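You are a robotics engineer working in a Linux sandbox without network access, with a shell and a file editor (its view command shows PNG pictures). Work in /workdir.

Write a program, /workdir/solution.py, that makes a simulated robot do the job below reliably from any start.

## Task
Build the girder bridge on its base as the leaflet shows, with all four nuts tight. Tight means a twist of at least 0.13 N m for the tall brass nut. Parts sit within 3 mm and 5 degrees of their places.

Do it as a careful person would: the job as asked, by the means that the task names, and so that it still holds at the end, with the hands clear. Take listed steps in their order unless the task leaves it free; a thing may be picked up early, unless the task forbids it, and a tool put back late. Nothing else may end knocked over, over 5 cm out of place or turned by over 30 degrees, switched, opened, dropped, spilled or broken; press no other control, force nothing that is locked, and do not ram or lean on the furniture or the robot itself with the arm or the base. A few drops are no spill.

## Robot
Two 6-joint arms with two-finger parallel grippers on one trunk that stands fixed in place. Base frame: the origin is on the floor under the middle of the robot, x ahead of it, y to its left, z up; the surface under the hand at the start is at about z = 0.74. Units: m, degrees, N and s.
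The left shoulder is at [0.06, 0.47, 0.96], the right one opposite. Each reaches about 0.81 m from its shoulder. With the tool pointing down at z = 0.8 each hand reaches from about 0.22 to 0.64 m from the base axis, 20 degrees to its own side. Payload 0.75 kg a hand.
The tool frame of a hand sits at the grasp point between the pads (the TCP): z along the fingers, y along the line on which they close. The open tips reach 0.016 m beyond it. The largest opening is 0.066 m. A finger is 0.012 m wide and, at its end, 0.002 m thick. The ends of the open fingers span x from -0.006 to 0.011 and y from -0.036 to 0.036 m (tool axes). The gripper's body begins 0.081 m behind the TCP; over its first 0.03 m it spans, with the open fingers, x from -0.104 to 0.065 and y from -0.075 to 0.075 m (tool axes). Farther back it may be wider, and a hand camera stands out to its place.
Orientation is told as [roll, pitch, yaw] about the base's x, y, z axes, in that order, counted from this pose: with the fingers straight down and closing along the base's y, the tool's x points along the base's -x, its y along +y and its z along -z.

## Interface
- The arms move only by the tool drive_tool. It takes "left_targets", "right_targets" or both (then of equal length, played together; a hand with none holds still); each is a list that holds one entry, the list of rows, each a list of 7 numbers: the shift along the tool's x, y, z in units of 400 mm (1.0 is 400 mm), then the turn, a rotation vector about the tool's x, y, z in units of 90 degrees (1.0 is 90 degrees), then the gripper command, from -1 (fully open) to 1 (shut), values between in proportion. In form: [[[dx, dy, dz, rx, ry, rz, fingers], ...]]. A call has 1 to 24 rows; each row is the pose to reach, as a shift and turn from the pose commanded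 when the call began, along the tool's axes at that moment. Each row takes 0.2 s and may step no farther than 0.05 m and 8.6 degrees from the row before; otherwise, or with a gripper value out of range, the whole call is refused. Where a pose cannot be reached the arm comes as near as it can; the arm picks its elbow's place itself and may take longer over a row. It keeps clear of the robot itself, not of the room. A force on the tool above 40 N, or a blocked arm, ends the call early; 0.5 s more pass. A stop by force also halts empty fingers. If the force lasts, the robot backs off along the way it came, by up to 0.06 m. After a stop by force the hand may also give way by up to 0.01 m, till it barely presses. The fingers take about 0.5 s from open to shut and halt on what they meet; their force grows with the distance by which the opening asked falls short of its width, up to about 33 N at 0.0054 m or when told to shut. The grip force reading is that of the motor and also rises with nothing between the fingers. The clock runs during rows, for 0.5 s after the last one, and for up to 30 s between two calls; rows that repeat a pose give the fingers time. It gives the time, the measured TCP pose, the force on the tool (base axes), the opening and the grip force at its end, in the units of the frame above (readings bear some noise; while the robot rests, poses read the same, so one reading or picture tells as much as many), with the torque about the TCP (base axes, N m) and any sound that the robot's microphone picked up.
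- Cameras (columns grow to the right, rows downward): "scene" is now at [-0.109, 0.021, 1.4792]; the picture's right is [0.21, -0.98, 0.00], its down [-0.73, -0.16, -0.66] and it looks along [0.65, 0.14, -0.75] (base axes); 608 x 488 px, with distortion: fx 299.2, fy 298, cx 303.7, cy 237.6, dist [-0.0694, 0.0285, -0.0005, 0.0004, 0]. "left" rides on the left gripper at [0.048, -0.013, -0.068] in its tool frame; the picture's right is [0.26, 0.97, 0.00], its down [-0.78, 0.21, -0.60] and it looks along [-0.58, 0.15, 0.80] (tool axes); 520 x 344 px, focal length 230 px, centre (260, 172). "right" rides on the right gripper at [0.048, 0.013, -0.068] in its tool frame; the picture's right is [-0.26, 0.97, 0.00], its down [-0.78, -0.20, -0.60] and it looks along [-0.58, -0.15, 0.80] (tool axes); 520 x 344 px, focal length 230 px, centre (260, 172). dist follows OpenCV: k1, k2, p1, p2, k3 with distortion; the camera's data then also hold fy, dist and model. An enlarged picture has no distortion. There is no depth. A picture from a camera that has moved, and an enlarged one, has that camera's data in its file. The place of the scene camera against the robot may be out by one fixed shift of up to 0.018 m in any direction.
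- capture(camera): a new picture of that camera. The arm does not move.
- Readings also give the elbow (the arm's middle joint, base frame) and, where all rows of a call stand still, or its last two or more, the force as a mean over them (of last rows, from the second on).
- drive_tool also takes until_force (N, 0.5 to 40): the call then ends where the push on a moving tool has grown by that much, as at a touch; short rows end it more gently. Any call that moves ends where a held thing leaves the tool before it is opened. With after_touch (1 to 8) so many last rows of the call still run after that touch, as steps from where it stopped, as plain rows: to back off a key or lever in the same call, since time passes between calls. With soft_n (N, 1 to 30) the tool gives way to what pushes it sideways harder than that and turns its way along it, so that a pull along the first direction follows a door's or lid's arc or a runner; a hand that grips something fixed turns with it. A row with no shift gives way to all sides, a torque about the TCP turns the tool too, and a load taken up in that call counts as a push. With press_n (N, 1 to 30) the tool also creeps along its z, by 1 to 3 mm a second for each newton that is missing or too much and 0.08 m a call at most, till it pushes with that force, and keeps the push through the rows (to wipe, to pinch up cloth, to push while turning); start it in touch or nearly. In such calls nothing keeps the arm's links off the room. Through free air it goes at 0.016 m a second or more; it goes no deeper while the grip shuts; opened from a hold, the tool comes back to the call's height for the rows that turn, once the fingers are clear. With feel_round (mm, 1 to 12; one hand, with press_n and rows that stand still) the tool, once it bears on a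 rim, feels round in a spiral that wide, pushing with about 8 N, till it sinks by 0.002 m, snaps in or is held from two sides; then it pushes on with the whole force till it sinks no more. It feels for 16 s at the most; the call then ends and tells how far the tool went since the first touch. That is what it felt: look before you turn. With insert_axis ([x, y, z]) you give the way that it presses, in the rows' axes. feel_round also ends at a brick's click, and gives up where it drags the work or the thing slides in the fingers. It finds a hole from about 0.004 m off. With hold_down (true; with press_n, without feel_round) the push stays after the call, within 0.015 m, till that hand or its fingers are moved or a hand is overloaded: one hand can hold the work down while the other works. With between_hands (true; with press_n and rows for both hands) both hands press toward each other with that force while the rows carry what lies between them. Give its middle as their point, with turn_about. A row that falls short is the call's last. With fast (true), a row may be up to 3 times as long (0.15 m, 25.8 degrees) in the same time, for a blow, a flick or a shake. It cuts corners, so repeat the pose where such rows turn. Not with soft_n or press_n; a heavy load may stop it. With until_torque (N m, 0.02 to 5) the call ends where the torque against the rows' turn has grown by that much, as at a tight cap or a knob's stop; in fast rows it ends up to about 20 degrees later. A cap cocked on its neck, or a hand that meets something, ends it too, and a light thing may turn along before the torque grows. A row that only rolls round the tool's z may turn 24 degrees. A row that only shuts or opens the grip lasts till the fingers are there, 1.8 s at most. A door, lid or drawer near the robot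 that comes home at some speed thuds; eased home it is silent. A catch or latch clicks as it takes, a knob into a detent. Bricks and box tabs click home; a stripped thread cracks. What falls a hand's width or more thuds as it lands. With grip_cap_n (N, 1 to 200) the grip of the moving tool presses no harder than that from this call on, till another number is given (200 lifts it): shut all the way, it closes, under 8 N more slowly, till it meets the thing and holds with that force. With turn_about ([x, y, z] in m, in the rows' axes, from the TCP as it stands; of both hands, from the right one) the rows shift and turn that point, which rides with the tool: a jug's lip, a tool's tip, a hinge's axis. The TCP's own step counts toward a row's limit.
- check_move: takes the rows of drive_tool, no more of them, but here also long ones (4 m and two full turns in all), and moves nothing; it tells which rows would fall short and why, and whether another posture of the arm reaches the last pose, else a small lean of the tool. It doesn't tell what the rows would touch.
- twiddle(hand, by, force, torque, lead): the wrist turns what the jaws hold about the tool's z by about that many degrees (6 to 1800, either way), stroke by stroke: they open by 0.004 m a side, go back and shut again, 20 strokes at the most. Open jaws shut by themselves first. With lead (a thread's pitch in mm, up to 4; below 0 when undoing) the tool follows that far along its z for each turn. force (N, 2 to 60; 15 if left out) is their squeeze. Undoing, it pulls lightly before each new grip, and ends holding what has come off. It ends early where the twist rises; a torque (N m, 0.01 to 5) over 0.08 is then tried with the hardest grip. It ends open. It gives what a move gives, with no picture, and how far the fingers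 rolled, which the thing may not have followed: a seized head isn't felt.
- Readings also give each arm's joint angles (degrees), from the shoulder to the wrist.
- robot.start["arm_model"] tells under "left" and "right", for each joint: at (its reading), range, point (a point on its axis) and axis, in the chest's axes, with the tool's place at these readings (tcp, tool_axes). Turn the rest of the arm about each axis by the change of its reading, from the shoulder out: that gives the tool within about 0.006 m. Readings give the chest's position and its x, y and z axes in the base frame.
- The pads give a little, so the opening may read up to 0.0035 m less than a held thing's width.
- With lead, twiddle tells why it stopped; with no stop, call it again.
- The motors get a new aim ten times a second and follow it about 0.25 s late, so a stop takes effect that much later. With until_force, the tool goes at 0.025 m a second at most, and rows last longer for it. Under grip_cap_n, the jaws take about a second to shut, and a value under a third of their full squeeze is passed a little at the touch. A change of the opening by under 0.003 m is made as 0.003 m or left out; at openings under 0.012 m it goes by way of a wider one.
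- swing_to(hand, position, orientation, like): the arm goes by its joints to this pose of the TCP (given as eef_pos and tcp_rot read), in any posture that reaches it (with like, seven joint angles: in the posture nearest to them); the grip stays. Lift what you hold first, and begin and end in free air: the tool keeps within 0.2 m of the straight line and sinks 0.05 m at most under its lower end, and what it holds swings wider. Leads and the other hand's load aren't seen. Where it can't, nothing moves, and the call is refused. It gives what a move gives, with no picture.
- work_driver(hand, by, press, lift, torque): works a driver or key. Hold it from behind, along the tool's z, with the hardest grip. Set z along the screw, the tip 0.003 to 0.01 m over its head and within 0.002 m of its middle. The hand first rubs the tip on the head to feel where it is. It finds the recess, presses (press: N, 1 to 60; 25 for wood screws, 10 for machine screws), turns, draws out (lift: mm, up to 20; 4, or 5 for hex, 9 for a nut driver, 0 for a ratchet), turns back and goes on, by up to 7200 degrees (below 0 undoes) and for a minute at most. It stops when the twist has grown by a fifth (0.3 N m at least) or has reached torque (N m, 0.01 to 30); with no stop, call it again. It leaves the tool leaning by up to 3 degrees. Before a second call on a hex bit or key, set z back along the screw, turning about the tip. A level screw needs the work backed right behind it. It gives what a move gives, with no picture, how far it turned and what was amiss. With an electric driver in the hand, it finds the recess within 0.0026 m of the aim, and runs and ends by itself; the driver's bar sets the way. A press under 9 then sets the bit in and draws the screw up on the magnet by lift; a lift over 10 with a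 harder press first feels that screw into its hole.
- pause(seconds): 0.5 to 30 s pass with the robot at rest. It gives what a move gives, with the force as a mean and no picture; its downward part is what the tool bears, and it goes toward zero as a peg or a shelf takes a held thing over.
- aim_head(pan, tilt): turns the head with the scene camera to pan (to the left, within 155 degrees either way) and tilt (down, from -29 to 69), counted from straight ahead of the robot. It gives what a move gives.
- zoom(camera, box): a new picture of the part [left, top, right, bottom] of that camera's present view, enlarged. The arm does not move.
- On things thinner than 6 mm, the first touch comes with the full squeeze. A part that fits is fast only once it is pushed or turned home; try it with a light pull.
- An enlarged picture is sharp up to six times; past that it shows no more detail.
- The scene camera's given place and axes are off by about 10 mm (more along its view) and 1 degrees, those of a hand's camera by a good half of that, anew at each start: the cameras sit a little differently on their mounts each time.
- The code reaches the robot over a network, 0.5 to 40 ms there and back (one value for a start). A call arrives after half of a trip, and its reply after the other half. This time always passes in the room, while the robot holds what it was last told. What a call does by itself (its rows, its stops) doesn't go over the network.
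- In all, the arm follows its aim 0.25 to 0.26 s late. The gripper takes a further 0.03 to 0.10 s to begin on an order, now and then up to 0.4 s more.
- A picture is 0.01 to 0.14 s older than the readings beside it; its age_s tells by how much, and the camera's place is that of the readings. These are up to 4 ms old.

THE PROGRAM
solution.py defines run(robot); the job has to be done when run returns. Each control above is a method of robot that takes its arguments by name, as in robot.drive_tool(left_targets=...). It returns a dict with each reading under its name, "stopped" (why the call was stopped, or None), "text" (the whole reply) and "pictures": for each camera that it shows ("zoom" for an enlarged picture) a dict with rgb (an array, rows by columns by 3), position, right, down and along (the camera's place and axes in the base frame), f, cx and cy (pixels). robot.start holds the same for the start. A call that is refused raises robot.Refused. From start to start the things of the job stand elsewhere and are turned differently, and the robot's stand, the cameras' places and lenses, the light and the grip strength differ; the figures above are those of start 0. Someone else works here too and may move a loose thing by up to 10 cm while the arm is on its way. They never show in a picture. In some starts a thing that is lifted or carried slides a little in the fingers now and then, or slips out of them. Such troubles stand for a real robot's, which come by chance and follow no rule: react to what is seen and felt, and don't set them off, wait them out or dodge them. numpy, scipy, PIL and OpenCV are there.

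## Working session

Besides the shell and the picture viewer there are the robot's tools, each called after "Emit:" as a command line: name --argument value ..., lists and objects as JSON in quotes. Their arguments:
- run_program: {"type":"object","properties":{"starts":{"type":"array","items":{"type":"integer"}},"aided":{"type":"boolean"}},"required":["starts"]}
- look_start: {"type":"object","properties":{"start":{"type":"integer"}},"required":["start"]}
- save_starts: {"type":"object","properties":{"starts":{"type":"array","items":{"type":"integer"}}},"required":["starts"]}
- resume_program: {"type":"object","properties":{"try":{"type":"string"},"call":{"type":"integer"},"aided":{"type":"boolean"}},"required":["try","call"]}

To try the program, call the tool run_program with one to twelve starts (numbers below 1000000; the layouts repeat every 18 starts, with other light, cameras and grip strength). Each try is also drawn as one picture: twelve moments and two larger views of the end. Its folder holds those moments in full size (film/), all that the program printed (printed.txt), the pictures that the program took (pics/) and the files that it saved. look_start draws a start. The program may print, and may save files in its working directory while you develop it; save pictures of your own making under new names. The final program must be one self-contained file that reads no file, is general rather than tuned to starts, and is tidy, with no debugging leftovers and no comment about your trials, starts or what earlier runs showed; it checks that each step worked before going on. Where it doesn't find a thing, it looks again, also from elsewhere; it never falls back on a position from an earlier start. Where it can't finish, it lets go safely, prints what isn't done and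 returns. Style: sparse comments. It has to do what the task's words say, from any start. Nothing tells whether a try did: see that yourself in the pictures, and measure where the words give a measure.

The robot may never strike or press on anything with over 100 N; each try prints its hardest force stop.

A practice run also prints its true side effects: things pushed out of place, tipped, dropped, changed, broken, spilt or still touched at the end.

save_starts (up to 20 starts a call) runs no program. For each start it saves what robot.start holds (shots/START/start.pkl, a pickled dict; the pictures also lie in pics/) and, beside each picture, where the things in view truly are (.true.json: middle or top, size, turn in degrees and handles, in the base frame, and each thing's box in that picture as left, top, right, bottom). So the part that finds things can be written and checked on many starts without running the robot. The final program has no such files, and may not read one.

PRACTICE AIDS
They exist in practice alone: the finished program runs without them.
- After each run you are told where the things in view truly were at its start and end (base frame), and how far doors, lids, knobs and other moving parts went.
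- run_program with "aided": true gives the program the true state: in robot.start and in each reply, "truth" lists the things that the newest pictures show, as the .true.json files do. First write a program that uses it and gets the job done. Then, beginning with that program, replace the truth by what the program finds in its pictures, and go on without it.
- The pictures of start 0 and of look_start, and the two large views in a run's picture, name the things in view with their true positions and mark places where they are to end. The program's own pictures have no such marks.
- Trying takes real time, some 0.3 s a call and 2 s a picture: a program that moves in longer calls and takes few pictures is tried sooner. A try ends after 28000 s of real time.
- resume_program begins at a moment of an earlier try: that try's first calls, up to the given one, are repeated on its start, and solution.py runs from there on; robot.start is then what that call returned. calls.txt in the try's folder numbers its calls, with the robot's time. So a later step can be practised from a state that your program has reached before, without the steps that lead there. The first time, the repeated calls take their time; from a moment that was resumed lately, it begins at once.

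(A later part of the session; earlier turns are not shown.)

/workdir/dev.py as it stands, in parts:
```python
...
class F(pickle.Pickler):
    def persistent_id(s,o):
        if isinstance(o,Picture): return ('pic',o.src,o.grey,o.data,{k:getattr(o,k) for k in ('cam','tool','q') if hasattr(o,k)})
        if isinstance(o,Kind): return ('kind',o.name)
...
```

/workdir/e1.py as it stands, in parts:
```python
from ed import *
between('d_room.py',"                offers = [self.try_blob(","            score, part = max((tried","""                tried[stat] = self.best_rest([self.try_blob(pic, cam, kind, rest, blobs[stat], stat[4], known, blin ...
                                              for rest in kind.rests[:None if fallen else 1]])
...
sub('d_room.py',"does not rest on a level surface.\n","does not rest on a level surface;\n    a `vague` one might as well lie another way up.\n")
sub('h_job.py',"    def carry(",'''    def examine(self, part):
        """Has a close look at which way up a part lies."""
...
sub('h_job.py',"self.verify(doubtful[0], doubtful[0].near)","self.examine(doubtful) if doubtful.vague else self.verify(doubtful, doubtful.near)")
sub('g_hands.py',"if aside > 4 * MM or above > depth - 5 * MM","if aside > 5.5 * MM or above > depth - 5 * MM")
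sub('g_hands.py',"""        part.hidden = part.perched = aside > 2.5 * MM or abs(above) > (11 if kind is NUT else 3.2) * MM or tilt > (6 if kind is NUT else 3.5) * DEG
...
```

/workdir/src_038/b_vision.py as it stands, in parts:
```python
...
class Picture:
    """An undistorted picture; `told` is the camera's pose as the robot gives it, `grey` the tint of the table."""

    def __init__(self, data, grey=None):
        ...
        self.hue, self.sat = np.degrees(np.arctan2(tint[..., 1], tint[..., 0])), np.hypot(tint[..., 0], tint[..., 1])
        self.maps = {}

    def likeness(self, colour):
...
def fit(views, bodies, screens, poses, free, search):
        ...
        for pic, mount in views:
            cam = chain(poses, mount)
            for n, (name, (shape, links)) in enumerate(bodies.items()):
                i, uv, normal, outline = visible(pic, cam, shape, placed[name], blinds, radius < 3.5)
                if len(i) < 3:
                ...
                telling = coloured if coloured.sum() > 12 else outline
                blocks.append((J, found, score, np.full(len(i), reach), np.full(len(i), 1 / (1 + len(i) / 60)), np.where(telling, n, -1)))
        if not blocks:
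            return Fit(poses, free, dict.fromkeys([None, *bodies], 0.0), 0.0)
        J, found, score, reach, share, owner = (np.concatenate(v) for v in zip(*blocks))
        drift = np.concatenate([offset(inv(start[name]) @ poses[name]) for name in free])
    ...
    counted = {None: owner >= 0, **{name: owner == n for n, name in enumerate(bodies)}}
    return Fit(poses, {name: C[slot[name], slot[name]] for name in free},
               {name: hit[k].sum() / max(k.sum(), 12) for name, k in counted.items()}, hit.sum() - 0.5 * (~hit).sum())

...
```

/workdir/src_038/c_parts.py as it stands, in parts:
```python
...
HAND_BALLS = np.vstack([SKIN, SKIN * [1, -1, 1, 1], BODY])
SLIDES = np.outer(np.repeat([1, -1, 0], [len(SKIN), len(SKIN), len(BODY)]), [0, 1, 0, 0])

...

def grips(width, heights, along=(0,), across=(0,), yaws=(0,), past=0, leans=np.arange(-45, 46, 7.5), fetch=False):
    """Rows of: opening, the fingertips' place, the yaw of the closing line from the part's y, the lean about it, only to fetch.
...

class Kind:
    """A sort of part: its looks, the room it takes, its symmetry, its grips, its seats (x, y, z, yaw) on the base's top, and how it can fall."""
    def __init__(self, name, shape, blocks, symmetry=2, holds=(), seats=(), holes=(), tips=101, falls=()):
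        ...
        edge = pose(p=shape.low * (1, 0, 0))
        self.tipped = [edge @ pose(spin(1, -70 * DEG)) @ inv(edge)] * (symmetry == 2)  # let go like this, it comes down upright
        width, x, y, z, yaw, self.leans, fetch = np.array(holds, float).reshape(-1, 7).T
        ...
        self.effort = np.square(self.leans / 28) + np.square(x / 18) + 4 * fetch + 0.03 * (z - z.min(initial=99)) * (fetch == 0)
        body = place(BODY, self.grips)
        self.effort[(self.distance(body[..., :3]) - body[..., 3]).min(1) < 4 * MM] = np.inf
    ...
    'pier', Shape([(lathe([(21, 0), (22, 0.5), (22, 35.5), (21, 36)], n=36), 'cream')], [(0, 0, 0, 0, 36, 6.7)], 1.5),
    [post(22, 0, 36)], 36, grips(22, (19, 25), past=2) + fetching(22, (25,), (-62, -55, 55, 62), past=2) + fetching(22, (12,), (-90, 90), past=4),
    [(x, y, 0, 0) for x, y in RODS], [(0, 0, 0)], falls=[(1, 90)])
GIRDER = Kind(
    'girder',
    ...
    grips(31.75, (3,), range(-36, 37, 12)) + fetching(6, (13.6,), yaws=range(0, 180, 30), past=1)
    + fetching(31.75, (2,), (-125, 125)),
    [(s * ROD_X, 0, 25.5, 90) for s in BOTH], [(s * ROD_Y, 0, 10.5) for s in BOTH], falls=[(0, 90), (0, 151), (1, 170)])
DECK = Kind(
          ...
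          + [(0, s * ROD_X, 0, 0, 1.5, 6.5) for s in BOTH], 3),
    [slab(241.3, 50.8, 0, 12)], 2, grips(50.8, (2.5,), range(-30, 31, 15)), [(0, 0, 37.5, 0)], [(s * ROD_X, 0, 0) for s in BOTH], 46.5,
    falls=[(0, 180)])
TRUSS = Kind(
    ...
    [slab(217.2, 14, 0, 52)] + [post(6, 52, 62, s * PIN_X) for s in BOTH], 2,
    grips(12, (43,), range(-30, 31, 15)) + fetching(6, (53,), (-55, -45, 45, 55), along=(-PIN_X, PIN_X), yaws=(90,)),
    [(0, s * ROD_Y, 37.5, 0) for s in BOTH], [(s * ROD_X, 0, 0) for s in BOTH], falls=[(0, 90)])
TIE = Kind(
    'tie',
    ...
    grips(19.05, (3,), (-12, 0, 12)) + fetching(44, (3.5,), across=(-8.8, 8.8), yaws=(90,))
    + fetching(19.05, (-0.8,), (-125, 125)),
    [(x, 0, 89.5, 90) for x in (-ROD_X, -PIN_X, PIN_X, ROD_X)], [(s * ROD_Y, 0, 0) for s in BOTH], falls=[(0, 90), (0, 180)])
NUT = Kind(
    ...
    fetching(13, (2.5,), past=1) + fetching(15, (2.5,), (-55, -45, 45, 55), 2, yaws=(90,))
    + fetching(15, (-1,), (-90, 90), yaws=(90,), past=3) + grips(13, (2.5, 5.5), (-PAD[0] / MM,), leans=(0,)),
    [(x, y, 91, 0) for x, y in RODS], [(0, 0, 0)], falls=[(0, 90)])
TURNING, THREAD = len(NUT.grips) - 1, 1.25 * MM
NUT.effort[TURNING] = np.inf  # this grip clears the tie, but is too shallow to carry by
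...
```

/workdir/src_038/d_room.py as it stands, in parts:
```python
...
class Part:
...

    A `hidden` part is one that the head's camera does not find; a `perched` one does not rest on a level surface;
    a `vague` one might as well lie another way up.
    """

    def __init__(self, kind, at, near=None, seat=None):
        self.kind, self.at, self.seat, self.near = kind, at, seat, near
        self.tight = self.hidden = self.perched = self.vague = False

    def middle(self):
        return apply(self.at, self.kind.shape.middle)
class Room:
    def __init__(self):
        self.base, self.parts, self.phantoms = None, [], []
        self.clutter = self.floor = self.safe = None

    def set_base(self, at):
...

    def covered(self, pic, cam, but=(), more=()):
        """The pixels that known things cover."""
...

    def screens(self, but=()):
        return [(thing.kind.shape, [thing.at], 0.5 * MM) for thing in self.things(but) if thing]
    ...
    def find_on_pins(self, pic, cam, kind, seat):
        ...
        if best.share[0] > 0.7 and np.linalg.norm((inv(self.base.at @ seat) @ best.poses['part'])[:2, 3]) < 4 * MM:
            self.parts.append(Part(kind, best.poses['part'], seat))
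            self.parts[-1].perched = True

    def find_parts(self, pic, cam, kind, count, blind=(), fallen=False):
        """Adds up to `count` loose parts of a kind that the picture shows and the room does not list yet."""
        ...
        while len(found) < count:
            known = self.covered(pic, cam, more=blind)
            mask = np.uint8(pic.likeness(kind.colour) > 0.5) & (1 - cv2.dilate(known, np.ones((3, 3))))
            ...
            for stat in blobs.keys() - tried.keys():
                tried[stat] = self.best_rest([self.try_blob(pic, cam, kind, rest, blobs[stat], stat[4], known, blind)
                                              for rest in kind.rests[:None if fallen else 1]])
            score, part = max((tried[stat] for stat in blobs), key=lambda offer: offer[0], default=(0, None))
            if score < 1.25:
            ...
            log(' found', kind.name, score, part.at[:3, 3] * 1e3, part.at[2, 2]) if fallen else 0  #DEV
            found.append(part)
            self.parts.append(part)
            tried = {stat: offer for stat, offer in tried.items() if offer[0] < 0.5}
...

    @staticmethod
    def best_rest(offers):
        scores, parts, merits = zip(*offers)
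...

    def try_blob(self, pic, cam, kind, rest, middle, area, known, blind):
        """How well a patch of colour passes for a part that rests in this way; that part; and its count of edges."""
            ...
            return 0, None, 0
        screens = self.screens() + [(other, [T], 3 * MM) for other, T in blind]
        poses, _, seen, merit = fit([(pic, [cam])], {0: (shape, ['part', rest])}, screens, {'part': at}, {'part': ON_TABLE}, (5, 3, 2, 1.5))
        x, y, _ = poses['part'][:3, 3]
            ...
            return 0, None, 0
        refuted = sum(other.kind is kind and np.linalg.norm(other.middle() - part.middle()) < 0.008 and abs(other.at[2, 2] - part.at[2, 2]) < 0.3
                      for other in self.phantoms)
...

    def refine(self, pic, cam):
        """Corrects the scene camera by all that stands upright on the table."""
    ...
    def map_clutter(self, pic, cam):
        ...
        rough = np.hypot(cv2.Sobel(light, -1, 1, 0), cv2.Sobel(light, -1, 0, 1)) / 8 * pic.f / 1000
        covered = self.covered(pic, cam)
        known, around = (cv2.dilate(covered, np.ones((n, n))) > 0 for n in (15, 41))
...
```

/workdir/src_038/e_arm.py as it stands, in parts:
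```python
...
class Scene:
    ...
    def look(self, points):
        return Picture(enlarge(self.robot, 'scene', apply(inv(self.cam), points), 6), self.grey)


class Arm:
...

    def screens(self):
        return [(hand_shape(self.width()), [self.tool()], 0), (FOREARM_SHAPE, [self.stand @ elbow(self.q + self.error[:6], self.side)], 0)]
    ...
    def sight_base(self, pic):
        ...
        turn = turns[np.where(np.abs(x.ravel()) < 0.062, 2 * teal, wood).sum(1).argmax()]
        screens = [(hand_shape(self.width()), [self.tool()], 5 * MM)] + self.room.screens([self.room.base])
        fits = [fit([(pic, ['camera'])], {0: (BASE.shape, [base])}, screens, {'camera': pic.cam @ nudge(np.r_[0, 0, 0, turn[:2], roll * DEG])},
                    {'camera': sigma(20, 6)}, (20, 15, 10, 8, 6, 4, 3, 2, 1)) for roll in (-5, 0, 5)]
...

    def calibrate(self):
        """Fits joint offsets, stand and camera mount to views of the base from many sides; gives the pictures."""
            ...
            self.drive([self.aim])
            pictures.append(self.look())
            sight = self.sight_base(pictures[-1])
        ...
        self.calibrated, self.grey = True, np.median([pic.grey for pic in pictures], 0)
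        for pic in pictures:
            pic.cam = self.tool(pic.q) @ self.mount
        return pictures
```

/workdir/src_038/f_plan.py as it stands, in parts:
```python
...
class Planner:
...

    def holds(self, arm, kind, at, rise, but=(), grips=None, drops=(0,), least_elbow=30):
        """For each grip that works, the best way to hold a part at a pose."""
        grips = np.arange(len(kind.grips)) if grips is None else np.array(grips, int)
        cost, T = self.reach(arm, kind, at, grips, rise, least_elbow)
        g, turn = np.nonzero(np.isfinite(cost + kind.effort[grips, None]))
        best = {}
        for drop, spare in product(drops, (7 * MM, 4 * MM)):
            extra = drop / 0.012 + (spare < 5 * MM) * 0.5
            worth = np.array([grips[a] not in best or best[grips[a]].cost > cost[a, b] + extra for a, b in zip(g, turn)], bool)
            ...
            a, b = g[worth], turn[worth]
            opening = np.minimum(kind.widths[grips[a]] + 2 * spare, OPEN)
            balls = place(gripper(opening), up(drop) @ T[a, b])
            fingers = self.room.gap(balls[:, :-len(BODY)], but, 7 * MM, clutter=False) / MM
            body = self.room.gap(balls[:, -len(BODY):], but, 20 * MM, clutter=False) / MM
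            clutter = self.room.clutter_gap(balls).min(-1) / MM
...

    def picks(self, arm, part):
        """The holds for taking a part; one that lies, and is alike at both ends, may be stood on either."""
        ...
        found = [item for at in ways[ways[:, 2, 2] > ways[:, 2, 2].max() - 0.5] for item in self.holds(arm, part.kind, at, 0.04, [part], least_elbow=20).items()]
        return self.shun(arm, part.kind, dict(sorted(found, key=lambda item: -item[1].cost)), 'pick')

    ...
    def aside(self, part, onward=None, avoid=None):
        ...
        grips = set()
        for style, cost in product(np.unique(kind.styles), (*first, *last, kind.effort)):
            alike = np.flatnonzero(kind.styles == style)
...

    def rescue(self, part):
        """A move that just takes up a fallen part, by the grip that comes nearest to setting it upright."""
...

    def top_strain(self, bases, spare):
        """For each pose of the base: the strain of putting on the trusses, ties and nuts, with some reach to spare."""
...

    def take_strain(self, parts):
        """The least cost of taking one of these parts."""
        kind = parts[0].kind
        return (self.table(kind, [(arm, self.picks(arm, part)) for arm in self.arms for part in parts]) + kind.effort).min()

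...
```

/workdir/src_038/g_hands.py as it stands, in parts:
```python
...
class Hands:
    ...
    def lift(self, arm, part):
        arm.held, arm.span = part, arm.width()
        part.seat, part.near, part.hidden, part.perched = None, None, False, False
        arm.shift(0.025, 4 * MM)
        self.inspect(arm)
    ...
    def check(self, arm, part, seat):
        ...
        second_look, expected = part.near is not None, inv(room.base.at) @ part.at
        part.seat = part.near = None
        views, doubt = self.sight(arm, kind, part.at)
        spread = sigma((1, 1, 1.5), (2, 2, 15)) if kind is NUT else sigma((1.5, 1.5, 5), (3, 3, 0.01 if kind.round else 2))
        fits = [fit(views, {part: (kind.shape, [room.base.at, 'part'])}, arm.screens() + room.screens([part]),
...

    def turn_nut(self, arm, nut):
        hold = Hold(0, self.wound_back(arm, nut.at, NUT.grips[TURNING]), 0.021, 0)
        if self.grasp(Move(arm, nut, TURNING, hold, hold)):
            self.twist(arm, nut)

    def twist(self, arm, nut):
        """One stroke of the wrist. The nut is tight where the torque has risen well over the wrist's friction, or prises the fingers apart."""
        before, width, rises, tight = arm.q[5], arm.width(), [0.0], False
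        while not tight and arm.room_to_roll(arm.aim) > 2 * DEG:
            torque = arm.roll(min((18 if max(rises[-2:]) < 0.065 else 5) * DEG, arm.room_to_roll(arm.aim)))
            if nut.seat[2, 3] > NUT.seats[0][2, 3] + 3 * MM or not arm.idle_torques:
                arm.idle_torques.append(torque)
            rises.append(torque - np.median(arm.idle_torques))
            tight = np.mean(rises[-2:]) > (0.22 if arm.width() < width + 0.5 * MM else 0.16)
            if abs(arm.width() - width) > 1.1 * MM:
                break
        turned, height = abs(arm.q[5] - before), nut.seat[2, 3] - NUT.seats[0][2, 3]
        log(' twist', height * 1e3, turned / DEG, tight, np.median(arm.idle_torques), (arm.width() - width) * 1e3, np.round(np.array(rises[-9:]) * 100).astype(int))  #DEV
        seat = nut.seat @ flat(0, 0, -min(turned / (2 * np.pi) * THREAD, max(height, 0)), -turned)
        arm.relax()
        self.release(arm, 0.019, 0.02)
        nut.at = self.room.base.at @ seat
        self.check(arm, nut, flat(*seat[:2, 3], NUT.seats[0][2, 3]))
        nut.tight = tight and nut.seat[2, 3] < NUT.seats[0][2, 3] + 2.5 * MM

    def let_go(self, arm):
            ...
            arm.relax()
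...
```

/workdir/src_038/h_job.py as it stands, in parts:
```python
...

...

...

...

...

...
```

```bash
cd /workdir
python - <<'E'
from ed import *
# ---- vision
sub('b_vision.py','''    """An undistorted picture; `told` is the camera's pose as the robot gives it, `grey` the tint of the table."""''',
'''    """An undistorted picture; `told` is the camera's pose as the robot gives it, `grey` the tint of the table, `blinds` what blocks this view alone."""''')
sub('b_vision.py',"        self.maps = {}\n","        self.maps, self.blinds, self.glare = {}, [], max(160, 1.3 * np.median(self.rgb[::5, ::5]))\n")
sub('b_vision.py',"visible(pic, cam, shape, placed[name], blinds, radius < 3.5)","visible(pic, cam, shape, placed[name], blinds + pic.blinds, radius < 3.5)")
sub('b_vision.py',"""                blocks.append((J, found, score, np.full(len(i), reach), np.full(len(i), 1 / (1 + len(i) / 60)), np.where(telling, n, -1)))
""","""                glare = sample(pic.rgb, (uv - 3 * normal)[None])[0].min(1) > pic.glare
                blocks.append((J, found, score, np.full(len(i), reach), np.full(len(i), 1 / (1 + len(i) / 60)), np.where(telling, n, -1), glare))
""")
sub('b_vision.py',"J, found, score, reach, share, owner = (","J, found, score, reach, share, owner, glare = (")
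sub('b_vision.py',"""    return Fit(poses, {name: C[slot[name], slot[name]] for name in free},
               {name: hit[k].sum() / max(k.sum(), 12) for""","""    due = np.where(glare & ~hit, 0.4, 1)
    return Fit(poses, {name: C[slot[name], slot[name]] for name in free},
               {name: hit[k].sum() / max(due[k].sum(), 12) for""")
s=open('src/b_vision.py').read().rstrip('\n')+'''


def fill(shape, votes, origin, cell):
    """Poses, best first, at which a shape takes in the most votes of a grid of cubes; found by climbing from random ones."""
    dice = np.random.default_rng(0)
    solids = [V for V, colour in shape.solids if colour != GREY]
    areas = np.array([ConvexHull(V).area for V in solids])
    points = np.vstack([dice.dirichlet([2 / len(V)] * len(V), int(n)) @ V for V, n in zip(solids, 120 * areas / areas.sum())]) - shape.middle

    def worth(T, field):
        return ndimage.map_coordinates(field, np.moveaxis((apply(T, points) - origin) / cell, -1, 0), order=0, cval=-1).mean(-1)

    odds = np.exp(8 * np.float64(votes.ravel()))
    anchors = origin + cell * np.transpose(np.unravel_index(dice.choice(votes.size, 6000, p=odds / odds.sum()), votes.shape))
    R = Rot.from_quat(dice.normal(size=(6000, 4))).as_matrix()
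    T = pose(R, anchors - (R @ dice.choice(points, 6000)[..., None])[..., 0])
    for scale, count in ((0.25, 200), (0.12, 120), (0.06, 80), (0.03, 60)):
        field = ndimage.gaussian_filter(votes, 6 * scale)
        T = T[np.argsort(-worth(T, field))[:count]]
        for _ in range(12):
            steps = dice.normal(size=(count, 10, 6)) * scale * np.repeat((0.3 * shape.radius, 1), 3) * np.linspace(0, 1, 10)[:, None]
            tries = T[:, None] @ nudge(steps.reshape(-1, 6)).reshape(count, 10, 4, 4)
            T = tries[np.arange(count), worth(tries, field).argmax(1)]
    return T[np.argsort(-worth(T, votes))] @ pose(p=-shape.middle)


'''
open('src/b_vision.py','w').write(s)

# ---- parts
between('c_parts.py','def grips(','class Kind:','''def grips(width, heights, along=(0,), across=(0,), yaws=(0,), past=0, leans=np.arange(-45, 46, 7.5), fetch=0.0, side=0):
    """Rows of: opening, the fingertips' place, the yaw of the closing line from the part's y, the lean about it, how unfit to seat the part,
    and by how much the part is taken to be rolled over. Leaning fingers reach `past` the middle of a round thing, lest they squeeze it out.
    """
    return [(width, *((x, y, z + 6 * abs(np.sin(lean * DEG))) - past * np.sin(lean * DEG) * spin(2, yaw * DEG)[:, 0]), yaw, lean, fetch, side)
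            for z, x, y, yaw, lean in product(heights, along, across, yaws, leans)]


def fetching(width, heights, leans=(-55, -45, -30, -15, 0, 15, 30, 45, 55), fetch=1.0, **where):
    """Grips that bring a part near, or set it upright, but are not fit to seat it."""
    return grips(width, heights, leans=leans, fetch=fetch, **where)


def salvaging(side, width, heights, leans=(-55, -35, -18, 0, 18, 35, 55), **where):
    """Grips that only take up a part which lies awkwardly."""
    return grips(width, heights, leans=leans, fetch=3.0, side=side, **where)


''')
between('c_parts.py',"        self.tipped = ","        body = place(BODY","""        self.tipped = [edge @ pose(spin(1, -70 * DEG)) @ inv(edge)] * (len(falls) > 1)  # let go like this, it comes down upright
        width, x, y, z, yaw, self.leans, fetch, side = np.array(holds, float).reshape(-1, 8).T
        R = spin(2, yaw * DEG) @ spin(1, self.leans * DEG) @ DOWN
        self.grips = pose(spin(0, -side * DEG)) @ pose(R, np.c_[x, y, z] * MM - R @ PAD)
        self.widths, self.firm, self.usual, self.styles = width * MM, fetch == 0, fetch < 3, self.leans + 100 * yaw + 1e5 * fetch + 1e6 * side
        tilt = np.arccos(np.clip(-self.grips[:, 2, 2], -1, 1))
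        self.effort = np.square(tilt / (28 * DEG)) + np.square(x / 18) + 4 * fetch + 0.03 * (z - z[self.usual].min(initial=99)) * self.firm
""")
sub('c_parts.py',"fetching(22, (12,), (-90, 90), past=4),\n","fetching(22, (12,), (-90, 90), past=4)\n    + salvaging(90, 36, (-4,), (0,), across=(-18,)),\n")
sub('c_parts.py',"    + fetching(31.75, (2,), (-125, 125)),\n","    + salvaging(90, 12, (7,), along=(-20, 20), across=(-6,)) + salvaging(180, 31.75, (-11,), along=(-24, 0, 24)),\n")
sub('c_parts.py',"""    [slab(241.3, 50.8, 0, 12)], 2, grips(50.8, (2.5,), range(-30, 31, 15)), [(0, 0, 37.5, 0)], [(s * ROD_X, 0, 0) for s in BOTH], 46.5,
    falls=[(0, 180)])""","""    [slab(241.3, 50.8, 0, 1.5)] + [slab(241.3, 1.5, 0, 12, y=s * 24.65) for s in BOTH], 2,
    grips(50.8, (2.5,), range(-30, 31, 15)) + salvaging(0, 50.8, (2.5,), along=(-55, 55)) + salvaging(90, 12, (17,), across=(-6,))
    + salvaging(180, 50.8, (-9,), (-30, 0, 30)) + sum((salvaging(180, 50.8, (-9,), (s * 55,), along=(s * 65,)) for s in BOTH), []),
    [(0, 0, 37.5, 0)], [(s * ROD_X, 0, 0) for s in BOTH], 46.5, falls=[(0, 90), (0, 180)])""")
sub('c_parts.py',"along=(-PIN_X, PIN_X), yaws=(90,)),\n","along=(-PIN_X, PIN_X), yaws=(90,))\n    + salvaging(0, 12, (43,), along=(-55, 55)) + salvaging(90, 52, (-3,), along=(-55, -15, 0, 15, 55), across=(-26,)) + salvaging(180, 16, (-7,)),\n")
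sub('c_parts.py',"    + fetching(19.05, (-0.8,), (-125, 125)),\n","    + salvaging(90, 12, (1,), across=(-6,)) + salvaging(180, 19.05, (-9,), along=(-12, 0, 12)),\n")
sub('c_parts.py',"""yaws=(90,), past=3) + grips(13, (2.5, 5.5), (-PAD[0] / MM,), leans=(0,)),""","""yaws=(90,), past=3) + salvaging(90, 10, (-3,), (0,), across=(-5,))
    + grips(13, (2.5, 5.5), (-PAD[0] / MM,), leans=(0,)) + grips(13, (4.5,), leans=(0,)),""")
between('c_parts.py',"TURNING, THREAD","KIT = ","""# two shallow grips that clear the tie: with the nut on the wrist's axis, and in the middle of the pads, where they bear more torque
TURNING, TIGHTENING, THREAD = len(NUT.grips) - 2, len(NUT.grips) - 1, 1.25 * MM
NUT.effort[TURNING:] = np.inf
""")

# ---- hands
between('g_hands.py',"    def turn_nut(","    def let_go(",'''    def turn_nut(self, arm, nut):
        grip = TIGHTENING if nut.snug else TURNING
        hold = Hold(0, self.wound_back(arm, nut.at, NUT.grips[grip]), 0.021, 0)
        if self.grasp(Move(arm, nut, grip, hold, hold)):
            self.twist(arm, nut)

    def twist(self, arm, nut):
        """One stroke of the wrist, till the torque rises over its friction: by a little or, on a snug nut, till it prises the fingers apart."""
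        before, width, rises, height, snug = arm.q[5], arm.width(), [0.0], nut.seat[2, 3] - NUT.seats[0][2, 3], nut.snug
        enough, stroke = (0.24, 70 * DEG) if snug else (0.1, np.inf)
        while arm.room_to_roll(arm.aim) > 2 * DEG and abs(arm.q[5] - before) < stroke:
            torque = arm.roll(min((5 if snug or max(rises[-2:]) > 0.065 else 18) * DEG, arm.room_to_roll(arm.aim)))
            if height > 3 * MM or not arm.idle_torques:
                arm.idle_torques.append(torque)
            rises.append(torque - np.median(arm.idle_torques))
            nut.snug = np.mean(rises[-2:]) > enough or abs(arm.width() - width) > 0.65 * MM
            if nut.snug:
                break
        turned = abs(arm.q[5] - before)
        log(' twist', height * 1e3, turned / DEG, snug, np.median(arm.idle_torques), (arm.width() - width) * 1e3, np.round(np.array(rises[-9:]) * 100).astype(int))  #DEV
        seat = nut.seat @ flat(0, 0, -min(turned / (2 * np.pi) * THREAD, max(height, 0)), -turned)
        arm.relax()
        self.release(arm, 0.019, 0.02)
        nut.at = self.room.base.at @ seat
        self.check(arm, nut, flat(*seat[:2, 3], NUT.seats[0][2, 3]))
        nut.tight = snug and nut.snug and max(rises) > 0.18 and nut.seat[2, 3] < NUT.seats[0][2, 3] + 2.5 * MM

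''')
sub('g_hands.py',"        part.seat, part.near, part.hidden, part.perched = None, None, False, False\n","        part.seat = part.near = None\n        part.hidden = part.perched = part.snug = False\n")

# ---- room
between('d_room.py',"    A `hidden` part","    def middle(",'''    A `hidden` part is one that the head's camera does not find; a `perched` one does not rest on a level surface;
    a `vague` one has turned up in a new place and wants a closer look.
    """

    def __init__(self, kind, at, near=None, seat=None, perched=False, vague=False):
        self.kind, self.at, self.seat, self.near, self.perched, self.vague = kind, at, seat, near, perched, vague
        self.snug = self.tight = self.hidden = False

''')
sub('d_room.py',"        self.clutter = self.floor = self.safe = None\n","        self.clutter = self.floor = self.safe = self.decoys = None\n")
between('d_room.py',"    def covered(","    def screens(",'''    def labels(self, pic, cam, but=()):
        return paint(pic, cam, [(thing.kind.shape, thing.at) for thing in self.things(but) if thing] + [b[:2] for b in pic.blinds], whole=True)[0]

    def covered(self, pic, cam, but=()):
        """The pixels that known things cover."""
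        return np.uint8(self.labels(pic, cam, but) >= 0)

    def evidence(self, pic, cam, kind):
        """For each pixel, from -1 to 1: whether it shows a part of this kind that the room does not list."""
        like, labels = pic.likeness(kind.colour), self.labels(pic, cam)
        alike = np.isin(labels, [colour for colour in np.unique(labels[labels >= 0]) if like[labels == colour].mean() > 0.25])
        return np.where(cv2.dilate(np.uint8(alike), np.ones((7, 7))), 0.3 * like, np.where(labels >= 0, 1.3 * like - 0.3, 2 * like - 1))

    def refuted(self, part):
        """How often a part was looked for in vain at this place."""
        return sum(other.kind is part.kind and np.linalg.norm(other.middle() - part.middle()) < 0.008 for other in self.phantoms)

''')
sub('d_room.py',"""            self.parts.append(Part(kind, best.poses['part'], seat))
            self.parts[-1].perched = True
""","""            self.parts.append(Part(kind, best.poses['part'], seat, perched=True))
""")
sub('d_room.py',"count, blind=(), fallen=False):","count, fallen=False):")
sub('d_room.py',"self.covered(pic, cam, more=blind)","self.covered(pic, cam)")
sub('d_room.py',"""                tried[stat] = self.best_rest([self.try_blob(pic, cam, kind, rest, blobs[stat], stat[4], known, blind)
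                                              for rest in kind.rests[:None if fallen else 1]])
""","""                offers = [self.try_blob(pic, cam, kind, rest, blobs[stat], stat[4], known) for rest in kind.rests[:None if fallen else 1]]
                most = max(1, *(merit for _, _, merit in offers))
                tried[stat] = max(offers, key=lambda offer: offer[0] + offer[2] / most)[:2]
""")
sub('d_room.py',"            found.append(part)\n","            part.vague = fallen\n            found.append(part)\n")
between('d_room.py',"    @staticmethod\n    def best_rest","    def try_blob","")
sub('d_room.py',"middle, area, known, blind):","middle, area, known):")
sub('d_room.py',"""        screens = self.screens() + [(other, [T], 3 * MM) for other, T in blind]
        poses, _, seen, merit = fit([(pic, [cam])], {0: (shape, ['part', rest])}, screens,""","""        poses, _, seen, merit = fit([(pic, [cam])], {0: (shape, ['part', rest])}, self.screens(),""")
between('d_room.py',"        refuted = sum(other","    def refine(",'''        return score + seen[0] - 0.12 * (1 - rest[2, 2]) - 0.3 * self.refuted(part), part, merit

    def note_decoys(self, pic, cam):
        """Marks where other things have the parts' colours."""
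        self.decoys = {kind.name: cv2.dilate(np.uint8(self.evidence(pic, cam, kind) > 0.35), np.ones((9, 9))) > 0 for kind in KIT}

    def find_trace(self, pic, cam, kind):
        """Adds a part, at a rough guess, where a new patch of its colour shows."""
        mask = cv2.morphologyEx(np.uint8((self.evidence(pic, cam, kind) > 0.5) & ~self.decoys[kind.name]), cv2.MORPH_OPEN, np.ones((3, 3)))
        _, _, stats, middles = cv2.connectedComponentsWithStats(cv2.morphologyEx(mask, cv2.MORPH_CLOSE, np.ones((15, 15))))
        for k in 1 + np.argsort(-stats[1:, 4])[:3]:
            spot = pic.ground(cam, middles[k], TABLE + 0.05)
            spot = spot if self.support(spot) > TABLE else pic.ground(cam, middles[k], TABLE + 0.02)
            part = Part(kind, pose(p=spot - kind.shape.middle), perched=True, vague=True)
            if stats[k, 4] > 2000 * kind.shape.radius and np.all((AREA[0] < spot[:2]) & (spot[:2] < AREA[1])) and not self.refuted(part):
                log(' trace', kind.name, spot * 1e3, stats[k, 4])  #DEV
                return self.parts.append(part)

    def find_anyhow(self, pictures, guess):
        """The part that pictures from several sides show near a guessed one, however it lies; or None."""
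        kind, shape = guess.kind, guess.kind.shape
        half, cell = shape.radius + 0.05, (shape.radius + 0.05) / 55
        origin = np.r_[guess.middle()[:2] - half, TABLE - 2 * MM]
        grid = np.float32(origin + cell * np.moveaxis(np.indices((110, 110, int((0.12 + shape.radius / 2) / cell))), 0, -1)).reshape(110 * 110, -1, 3)
        votes = sum(cv2.remap(np.float32(self.evidence(pic, pic.cam, kind)), np.float32(pic.project(apply(np.float32(inv(pic.cam)), grid))), None,
                              cv2.INTER_LINEAR) for pic in pictures).reshape(110, 110, -1) / len(pictures)
        seeds, middle = [], pose(p=shape.middle)
        for at in fill(shape, votes, origin, cell):
            if len(seeds) < 4 and all(abs(at[:3, 0] @ T[:3, 0]) < 0.97 or np.linalg.norm(apply(at - T, shape.middle)) > 0.012 for T in seeds):
                seeds.append(at)
        rolls = middle @ pose(spin(0, np.arange(0, 360, 45 * len(kind.ends) ** 2) * DEG)) @ inv(middle)
        views = [(pic, [pic.cam, str(n)]) for n, pic in enumerate(pictures)]

        def refit(at, search):
            return fit(views, {0: (shape, ['part', inv(middle)])}, self.screens(), {'part': at, **{links[1]: np.eye(4) for _, links in views}},
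                       {'part': sigma(8, 20), **{links[1]: sigma(0.7, 0.1) for _, links in views}}, search)

        fits = [refit(at @ middle, (7, 5, 4, 3, 2)) for at in [guess.at] + [at @ roll for at in seeds for roll in rolls]]
        best = max((refit(f.poses['part'], (4, 3, 2, 1, 0.6)) for f in sorted(fits, key=lambda f: -f.merit)[:5]), key=lambda f: f.merit)
        log(' anyhow', kind.name, best.share[0], best.merit, np.sort([int(f.merit) for f in fits])[::-1][:8], best.poses['part'][:3, 3] * 1e3, np.round(best.poses['part'][2, :3], 2).tolist())  #DEV
        return self.settled(kind, best.poses['part'] @ inv(middle)) if best.share[0] > 0.6 else None

    def settled(self, kind, at):
        """A part at this pose, laid level if it rests on the table or the base."""
        ways = (at @ np.array(kind.ends)[:, None] @ kind.turns).reshape(-1, 4, 4)
        for rest in kind.rests:
            ground = ways @ inv(rest)
            level = flat(*ground[:, :2, 3].T, self.support(apply(at, kind.shape.middle)), heading(ground)) @ rest
            off = np.linalg.norm(apply(level - ways, kind.shape.skin), axis=2).max(1)
            if off.min() < 3 * MM:
                return Part(kind, level[off.argmin()])
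        return Part(kind, ways[ways[:, 2, 2].argmax()], perched=True)

''')

# ---- planner
between('f_plan.py',"    def holds(","        cost, T = self.reach(arm, kind, at, grips, rise, least_elbow)",'''    def holds(self, arm, kind, at, rise, but, grips, drops=(0,), least_elbow=30):
        """For each of these grips that works, the best way to hold a part at a pose."""
        grips, upright = np.array(grips, int), at[2, 2] > 0.99
''')
sub('f_plan.py',"product(drops, (7 * MM, 4 * MM)):\n            extra = drop / 0.012 + (spare < 5 * MM) * 0.5","product(drops, (7, 4) if upright else (7, 4, 13)):\n            extra = drop / 0.012 + (spare != 7) * 0.5")
sub('f_plan.py',"kind.widths[grips[a]] + 2 * spare, OPEN)","kind.widths[grips[a]] + 2 * spare * MM, OPEN)")
sub('f_plan.py',"            body = self.room.gap(balls[:, -len(BODY):]","""            for height in () if upright else (0, 0.005, 0.01, 0.016, 0.024):  # the fingers must come down past the part itself
                fingers = np.minimum(fingers, kind.distance(apply(inv(at) @ up(height), balls[:, TIPS, :3])).min(1) / MM + 0.5)
            body = self.room.gap(balls[:, -len(BODY):]""")
sub('c_parts.py',"SLIDES = ","TIPS = HAND_BALLS[:, 2] > -0.02\nSLIDES = ")
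between('f_plan.py',"    def picks(","        return self.shun(arm, part.kind, dict(",'''    def picks(self, arm, part, anyhow=False):
        """The holds for taking a part; one that lies, and is alike at both ends, may be stood on either."""
        ways, grips = part.at @ np.array(part.kind.ends), np.flatnonzero(part.kind.usual | anyhow)
        found = [item for at in ways[ways[:, 2, 2] > ways[:, 2, 2].max() - 0.5]
                 for item in self.holds(arm, part.kind, at, 0.04, [part], grips, least_elbow=20).items()]
''')
sub('f_plan.py',"product(np.unique(kind.styles), ","product(np.unique(kind.styles[kind.usual]), ")
between('f_plan.py',"    def rescue(","    def top_strain(",'''    def rescue(self, parts):
        """A move that just takes up one of the parts, by the grip that comes nearest to setting it upright."""
        moves = [Move(arm, part, grip, pick, pick) for part in parts for arm in self.arms for grip, pick in self.picks(arm, part, True).items()]
        return min(moves, key=lambda move: move.cost, default=None)

    def uncover(self, part):
        """A move that takes another loose part away from beside this one."""
        skin = apply(part.at, part.kind.shape.skin)
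        gaps = {other: other.kind.distance(apply(inv(other.at), skin)).min() for other in self.room.loose() if other is not part}
        for other in sorted(gaps, key=gaps.get):
            move = gaps[other] < 0.025 and (self.aside(other, avoid=ConvexHull(skin[:, :2]).equations - (0, 0, 0.015)) or self.rescue([other]))
            if move:
                return move

    def put_away(self, arm):
        """A move that sets the held part down on a free spot, however it sits in the fingers: upright, or else so that it can be taken anew."""
        part, kind, opening = arm.held, arm.held.kind, min(arm.width() + 0.012, OPEN)
        places = (self.spots(part, None)[:, None] @ kind.turns[::1 + 2 * kind.round]).reshape(-1, 4, 4)
        yaws = np.round(heading(places), 2)
        for rest, end in product(kind.rests[:1] + kind.tipped + kind.rests[1:], kind.ends):
            spots, offers = places @ rest @ end, {}
            tools = spots @ inv(arm.grip)
            cost = strain(arm.joints(tools), 24) + strain(arm.joints(up(0.04) @ tools), 24) + 4 * (1 + tools[:, 2, 2])
            cost += 6 * np.linalg.norm(spots[:, :2, 3] - (0.42, 0.2 * arm.side), axis=1)
            for k in np.argsort(cost)[:min(np.isfinite(cost).sum(), 1500)]:
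                balls = place(gripper(opening), tools[k])
                if yaws[k] not in offers and (balls[:, 2] - balls[:, 3]).min() > TABLE - MM:
                    if self.room.gap(balls, [part]) > 5 * MM and self.room.gap(balls[-len(BODY):], [part]) > 12 * MM:
                        part.at = spots[k]
                        offers[yaws[k]] = cost[k] + (rest[2, 2] < 0.3 and min(self.take_strain([part], True), 99)), k
            part.at = arm.tool() @ arm.grip
            if offers:
                hold = Hold(0, spots[min(offers.values())[1]], opening, 0)
                log(' put away', hold.at[:3, 3] * 1e3, rest[2, 2], min(offers.values())[0])  #DEV
                return Move(arm, part, 0, hold, hold)
        raise Trouble(f'there is no free spot for the {kind.name}')

''')
sub('f_plan.py',"def take_strain(self, parts):","def take_strain(self, parts, anyhow=False):")
sub('f_plan.py',"[(arm, self.picks(arm, part)) for arm in self.arms for part in parts]) + kind.effort","[(arm, self.picks(arm, part, anyhow)) for arm in self.arms for part in parts]) + kind.effort")

# ---- job
sub('h_job.py',"""            cam = self.scene.cam = room.refine(pic, cam)
        room.map_clutter(pic, cam)
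""","""            cam = self.scene.cam = room.refine(pic, cam)
            room.note_decoys(pic, cam)
        room.map_clutter(pic, cam)
        for kind in filter(self.missing, KIT):
            room.find_trace(pic, cam, kind)
""")
between('h_job.py',"    def spot_parts(","    def calibrate(",'''    def spot_parts(self, pic, fallen=False):
        for kind in KIT:
            for part in self.room.find_parts(pic, pic.cam, kind, self.missing(kind), fallen):
                part.hidden = True

''')
sub('h_job.py',"self.spot_parts(arm, pic)","self.spot_parts(pic)")
sub('h_job.py',"self.spot_parts(arm, arm.look(), True)","self.spot_parts(arm.glance(), True)")
between('h_job.py',"    def visit(","            _, arm, q = min(offers",'''    def visit(self, spot, distances=(0.24, 0.32), earlier=()):
        """Brings a hand's camera to where it sees a spot, from another side than earlier pictures did; gives that arm, if any can."""
        def cost(arm, q):
            return strain(q) - 25 * min([0.16] + [np.linalg.norm((arm.tool(q) @ arm.mount - pic.cam)[:2, 3]) for pic in earlier])

        offers = [(cost(arm, q), arm, q) for arm in self.arms for q in arm.viewpoints([spot], distances, (10, 30, 50))]
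        if offers:
''')
sub('h_job.py',"        raise Trouble(f'no {kind.name} is to be found')","        self.room.phantoms.clear()\n        raise Trouble(f'no {kind.name} is to be found')")
between('h_job.py',"    def examine(","    def carry(",'''    def examine(self, part):
        """Looks from several sides at how a part lies."""
        room, part.vague = self.room, False
        half = part.kind.shape.radius + (0.04 if part.perched else 0.01)
        points = part.middle() + half * np.vstack([np.eye(3), -np.eye(3)])
        self.use(None)
        pictures = [self.scene.look(points)]
        for _ in range(3):
            arm = self.visit(part.middle(), (0.18, 0.24, 0.3), pictures[1:])
            pictures += [arm.glance(points)] if arm else []
        room.parts.remove(part)
        found = room.find_anyhow(pictures, part)
        room.parts.append(found or part)
        if found:
            found.hidden = True
            self.survey()
        elif part.perched:
            room.forget(part)

''')
between('h_job.py',"    def fetch(","    def slide_base(",'''    def fetch(self, kind):
        """Brings a part to its seat, or a step nearer; what lies on the base or on other things goes first."""
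        planner, room, seats = self.planner, self.room, self.open_seats(kind)
        strays = [part for part in room.loose() if part.perched or room.support(part.middle()) > TABLE]
        parts = sorted(strays, key=lambda part: -part.middle()[2])[:1] or room.loose(kind)
        if not parts:
            return self.search(kind)
        move = planner.to_seat(parts, seats) if parts[0].kind is kind else planner.aside(parts[0])
        move = move or planner.rescue([part for part in parts if part.perched or part.at[2, 2] < 0.9])
        awkward = move.pick.cost + min(move.part.kind.effort[move.grip], 7) if move else np.inf
        slide = awkward > 9 and self.slides < 6 and not strays and planner.unblock(parts, seats, awkward - 4)
        if slide:
            return self.slide_base(slide)
        move = move or planner.uncover(parts[0]) or planner.rescue(parts)
        if not move:
            parts[0].vague = True
            raise Trouble(f'there is no way to move a {parts[0].kind.name} on')
        self.carry(move)

''')
sub('h_job.py',"setbacks, unsure, seated = 0, True, 0","setbacks, unsure, furthest = 0, True, 0")
sub('h_job.py',"""            if len(self.room.seated()) > seated:
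                setbacks, seated = 0, len(self.room.seated())
""","""            progress = sum(1 + part.tight for part in self.room.seated())
            if progress > furthest:
                setbacks, furthest = 0, progress
""")
sub('h_job.py',"if setbacks > 9:","if setbacks > PATIENCE:")
sub('h_job.py',"class Job:","PATIENCE = 11\n\n\nclass Job:")

# ---- arm
sub('e_arm.py',"        return Picture(enlarge(self.robot, 'scene', apply(inv(self.cam), points), 6), self.grey)\n","        pic = Picture(enlarge(self.robot, 'scene', apply(inv(self.cam), points), 6), self.grey)\n        pic.cam = self.cam\n        return pic\n")
sub('e_arm.py',"    def screens(self):",'''    def glance(self, points=None):
        """The same, to be used when the hand has moved on."""
        pic = self.look(points)
        pic.blinds = [(hand_shape(self.width()), self.tool(), 3 * MM)]
        return pic

    def screens(self):''')
sub('e_arm.py',"pictures.append(self.look())","pictures.append(self.glance())")
sub('e_arm.py',"        screens = [(hand_shape(self.width()), [self.tool()], 5 * MM)] + self.room.screens([self.room.base])\n","        screens = self.room.screens([self.room.base])\n")
sub('dev.py',"for k in ('cam','tool','q') if","for k in ('cam','tool','q','blinds') if")
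E
./build.sh; sed -n 70,120p src/a_kin.py | grep -A6 -E 'def nudge|def offset|def sigma'
```

```text
def offset(T):
    """A pose as six numbers: shift and rotation vector."""
    return np.concatenate([T[..., :3, 3], Rot.from_matrix(T[..., :3, :3]).as_rotvec()], -1)


def nudge(d):
    return pose(Rot.from_rotvec(d[..., 3:]).as_matrix(), d[..., :3])


def sigma(shift, turn):
    """Six standard deviations, from mm and degrees."""
    return np.r_[np.broadcast_to(shift, 3) * MM, np.broadcast_to(turn, 3) * DEG]


def shoulder(side):
    return np.array([0.06, 0.47 * side, 0.96])
```

```bash
cd /workdir && python - <<'E'
from ed import *
sub('b_vision.py',"`blinds` what blocks this view alone.","`blinds` what rides with the camera.")
sub('b_vision.py',"""            cam = chain(poses, mount)
            for n,""","""            cam = chain(poses, mount)
            own = [(shape, cam @ T, margin) for shape, T, margin in pic.blinds]
            for n,""")
sub('b_vision.py',"blinds + pic.blinds, radius","blinds + own, radius")
between('d_room.py',"    def labels(","    def covered(",'''    def labels(self, pic, cam, but=()):
        bodies = [(thing.kind.shape, thing.at) for thing in self.things(but) if thing] + [(shape, cam @ T) for shape, T, _ in pic.blinds]
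        return paint(pic, cam, bodies, whole=True)[0]

''')
between('e_arm.py',"    def glance(","    def screens(",'''    def mask(self, pic):
        """Makes a picture fit for use after the hand has moved on."""
        pic.cam, pic.blinds = self.tool(pic.q) @ self.mount, [(hand_shape(self.width()), inv(self.mount), 4 * MM)]
        return pic

''')
sub('e_arm.py',"pictures.append(self.glance())","pictures.append(self.mask(self.look()))")
sub('e_arm.py',"""        for pic in pictures:
            pic.cam = self.tool(pic.q) @ self.mount
        return pictures
""","""        return [self.mask(pic) for pic in pictures]
""")
sub('h_job.py',"arm.glance()","arm.mask(arm.look())")
sub('h_job.py',"arm.glance(points)","arm.mask(arm.look(points))")
s=open('dev.py').read()+'''
Part.snug=False
'''
open('dev.py','w').write(s)
E
./build.sh
cat > t39.py <<'E'
from t38 import *
def decoys(run):
    first=min(int(f[:-4]) for f in os.listdir(f'runs/{run}/ck') if f[0]!='s')
    j=ck(run,first); j.scene.robot=Replay(run,0); pic=j.scene.panorama(); j.room.note_decoys(pic,j.scene.cam); return j.room.decoys
def handpic(j,run,call,grey=False):
    d=Replay(run,call-1).zoom()['pictures']['zoom']; best=None
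    for a in j.arms:
        pic=Picture(d,a.grey if grey else None); pic.q=inverse(pic.told@inv(a.told_mount),a.side)
        c=strain(pic.q)
        if best is None or c<best[0]: best=c,a,pic
        yield a,pic
if __name__=='__main__':
    run='038_start20'; t=time.time(); Room.decoys=decoys(run); print(time.time()-t)
    pickle.dump(Room.decoys,open('v/decoys20.pkl','wb'))
    t=time.time(); j=resurvey(run,597); print(time.time()-t)
    g=j.room.parts.pop(); print(g.kind.name,g.at[:3,3]*1e3)
    j.scene.robot=Replay(run,597); head=j.scene.panorama(); head.cam=j.scene.cam
    pics=[head]
    for c in (613,617,628):
        opts=[]
        for a,p in handpic(j,run,c):
            if np.all(np.isfinite(p.q)):
                a.reply[a.name+'_grip_width']=OPEN; a.mask(p); b=j.hands.built()
                opts.append((fit([(p,[p.cam,'c'])],b,[],{'base':j.room.base.at,'c':np.eye(4)},{'c':sigma(1,.2)},(2,1)).share[None],p))
        print([o[0] for o in opts]); pics.append(max(opts,key=lambda o:o[0])[1])
    t=time.time(); f=j.room.find_anyhow(pics,g); print(time.time()-t,f.perched,f.middle()*1e3,heading(f.at)/DEG)
    cv2.imwrite('v/m.png',overlay([(p,[p.cam]) for p in pics[1:]],{0:(f.kind.shape,[f.at])},j.room.screens(),{}))
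E
python t39.py
```

```text
2.0364296436309814
 on pins truss 0.23 -55.50 [ 0.1 -0.  -1.1  2.4 -0.7  0.3]
 trace truss [503.4 -12.7 790. ] 7835
survey [448.3 -30.1] -84.91 missing [0, 0, 0, 0, 0, 0]
8.823400020599365
truss [503.4 -12.7 759.5]
[np.float64(0.7521788556271316)]
[np.float64(0.6901960784313725)]
[np.float64(0.642369020501139), np.float64(0.06292606187729419)]
 anyhow truss 0.87 509.00 [501 475 449 361 256 225 157 148] [498.3 -15.3 794.2] [0.34, -0.82, 0.46]
4.199324607849121 True [498.3 -15.3 794.2] 124.8349687337984
```

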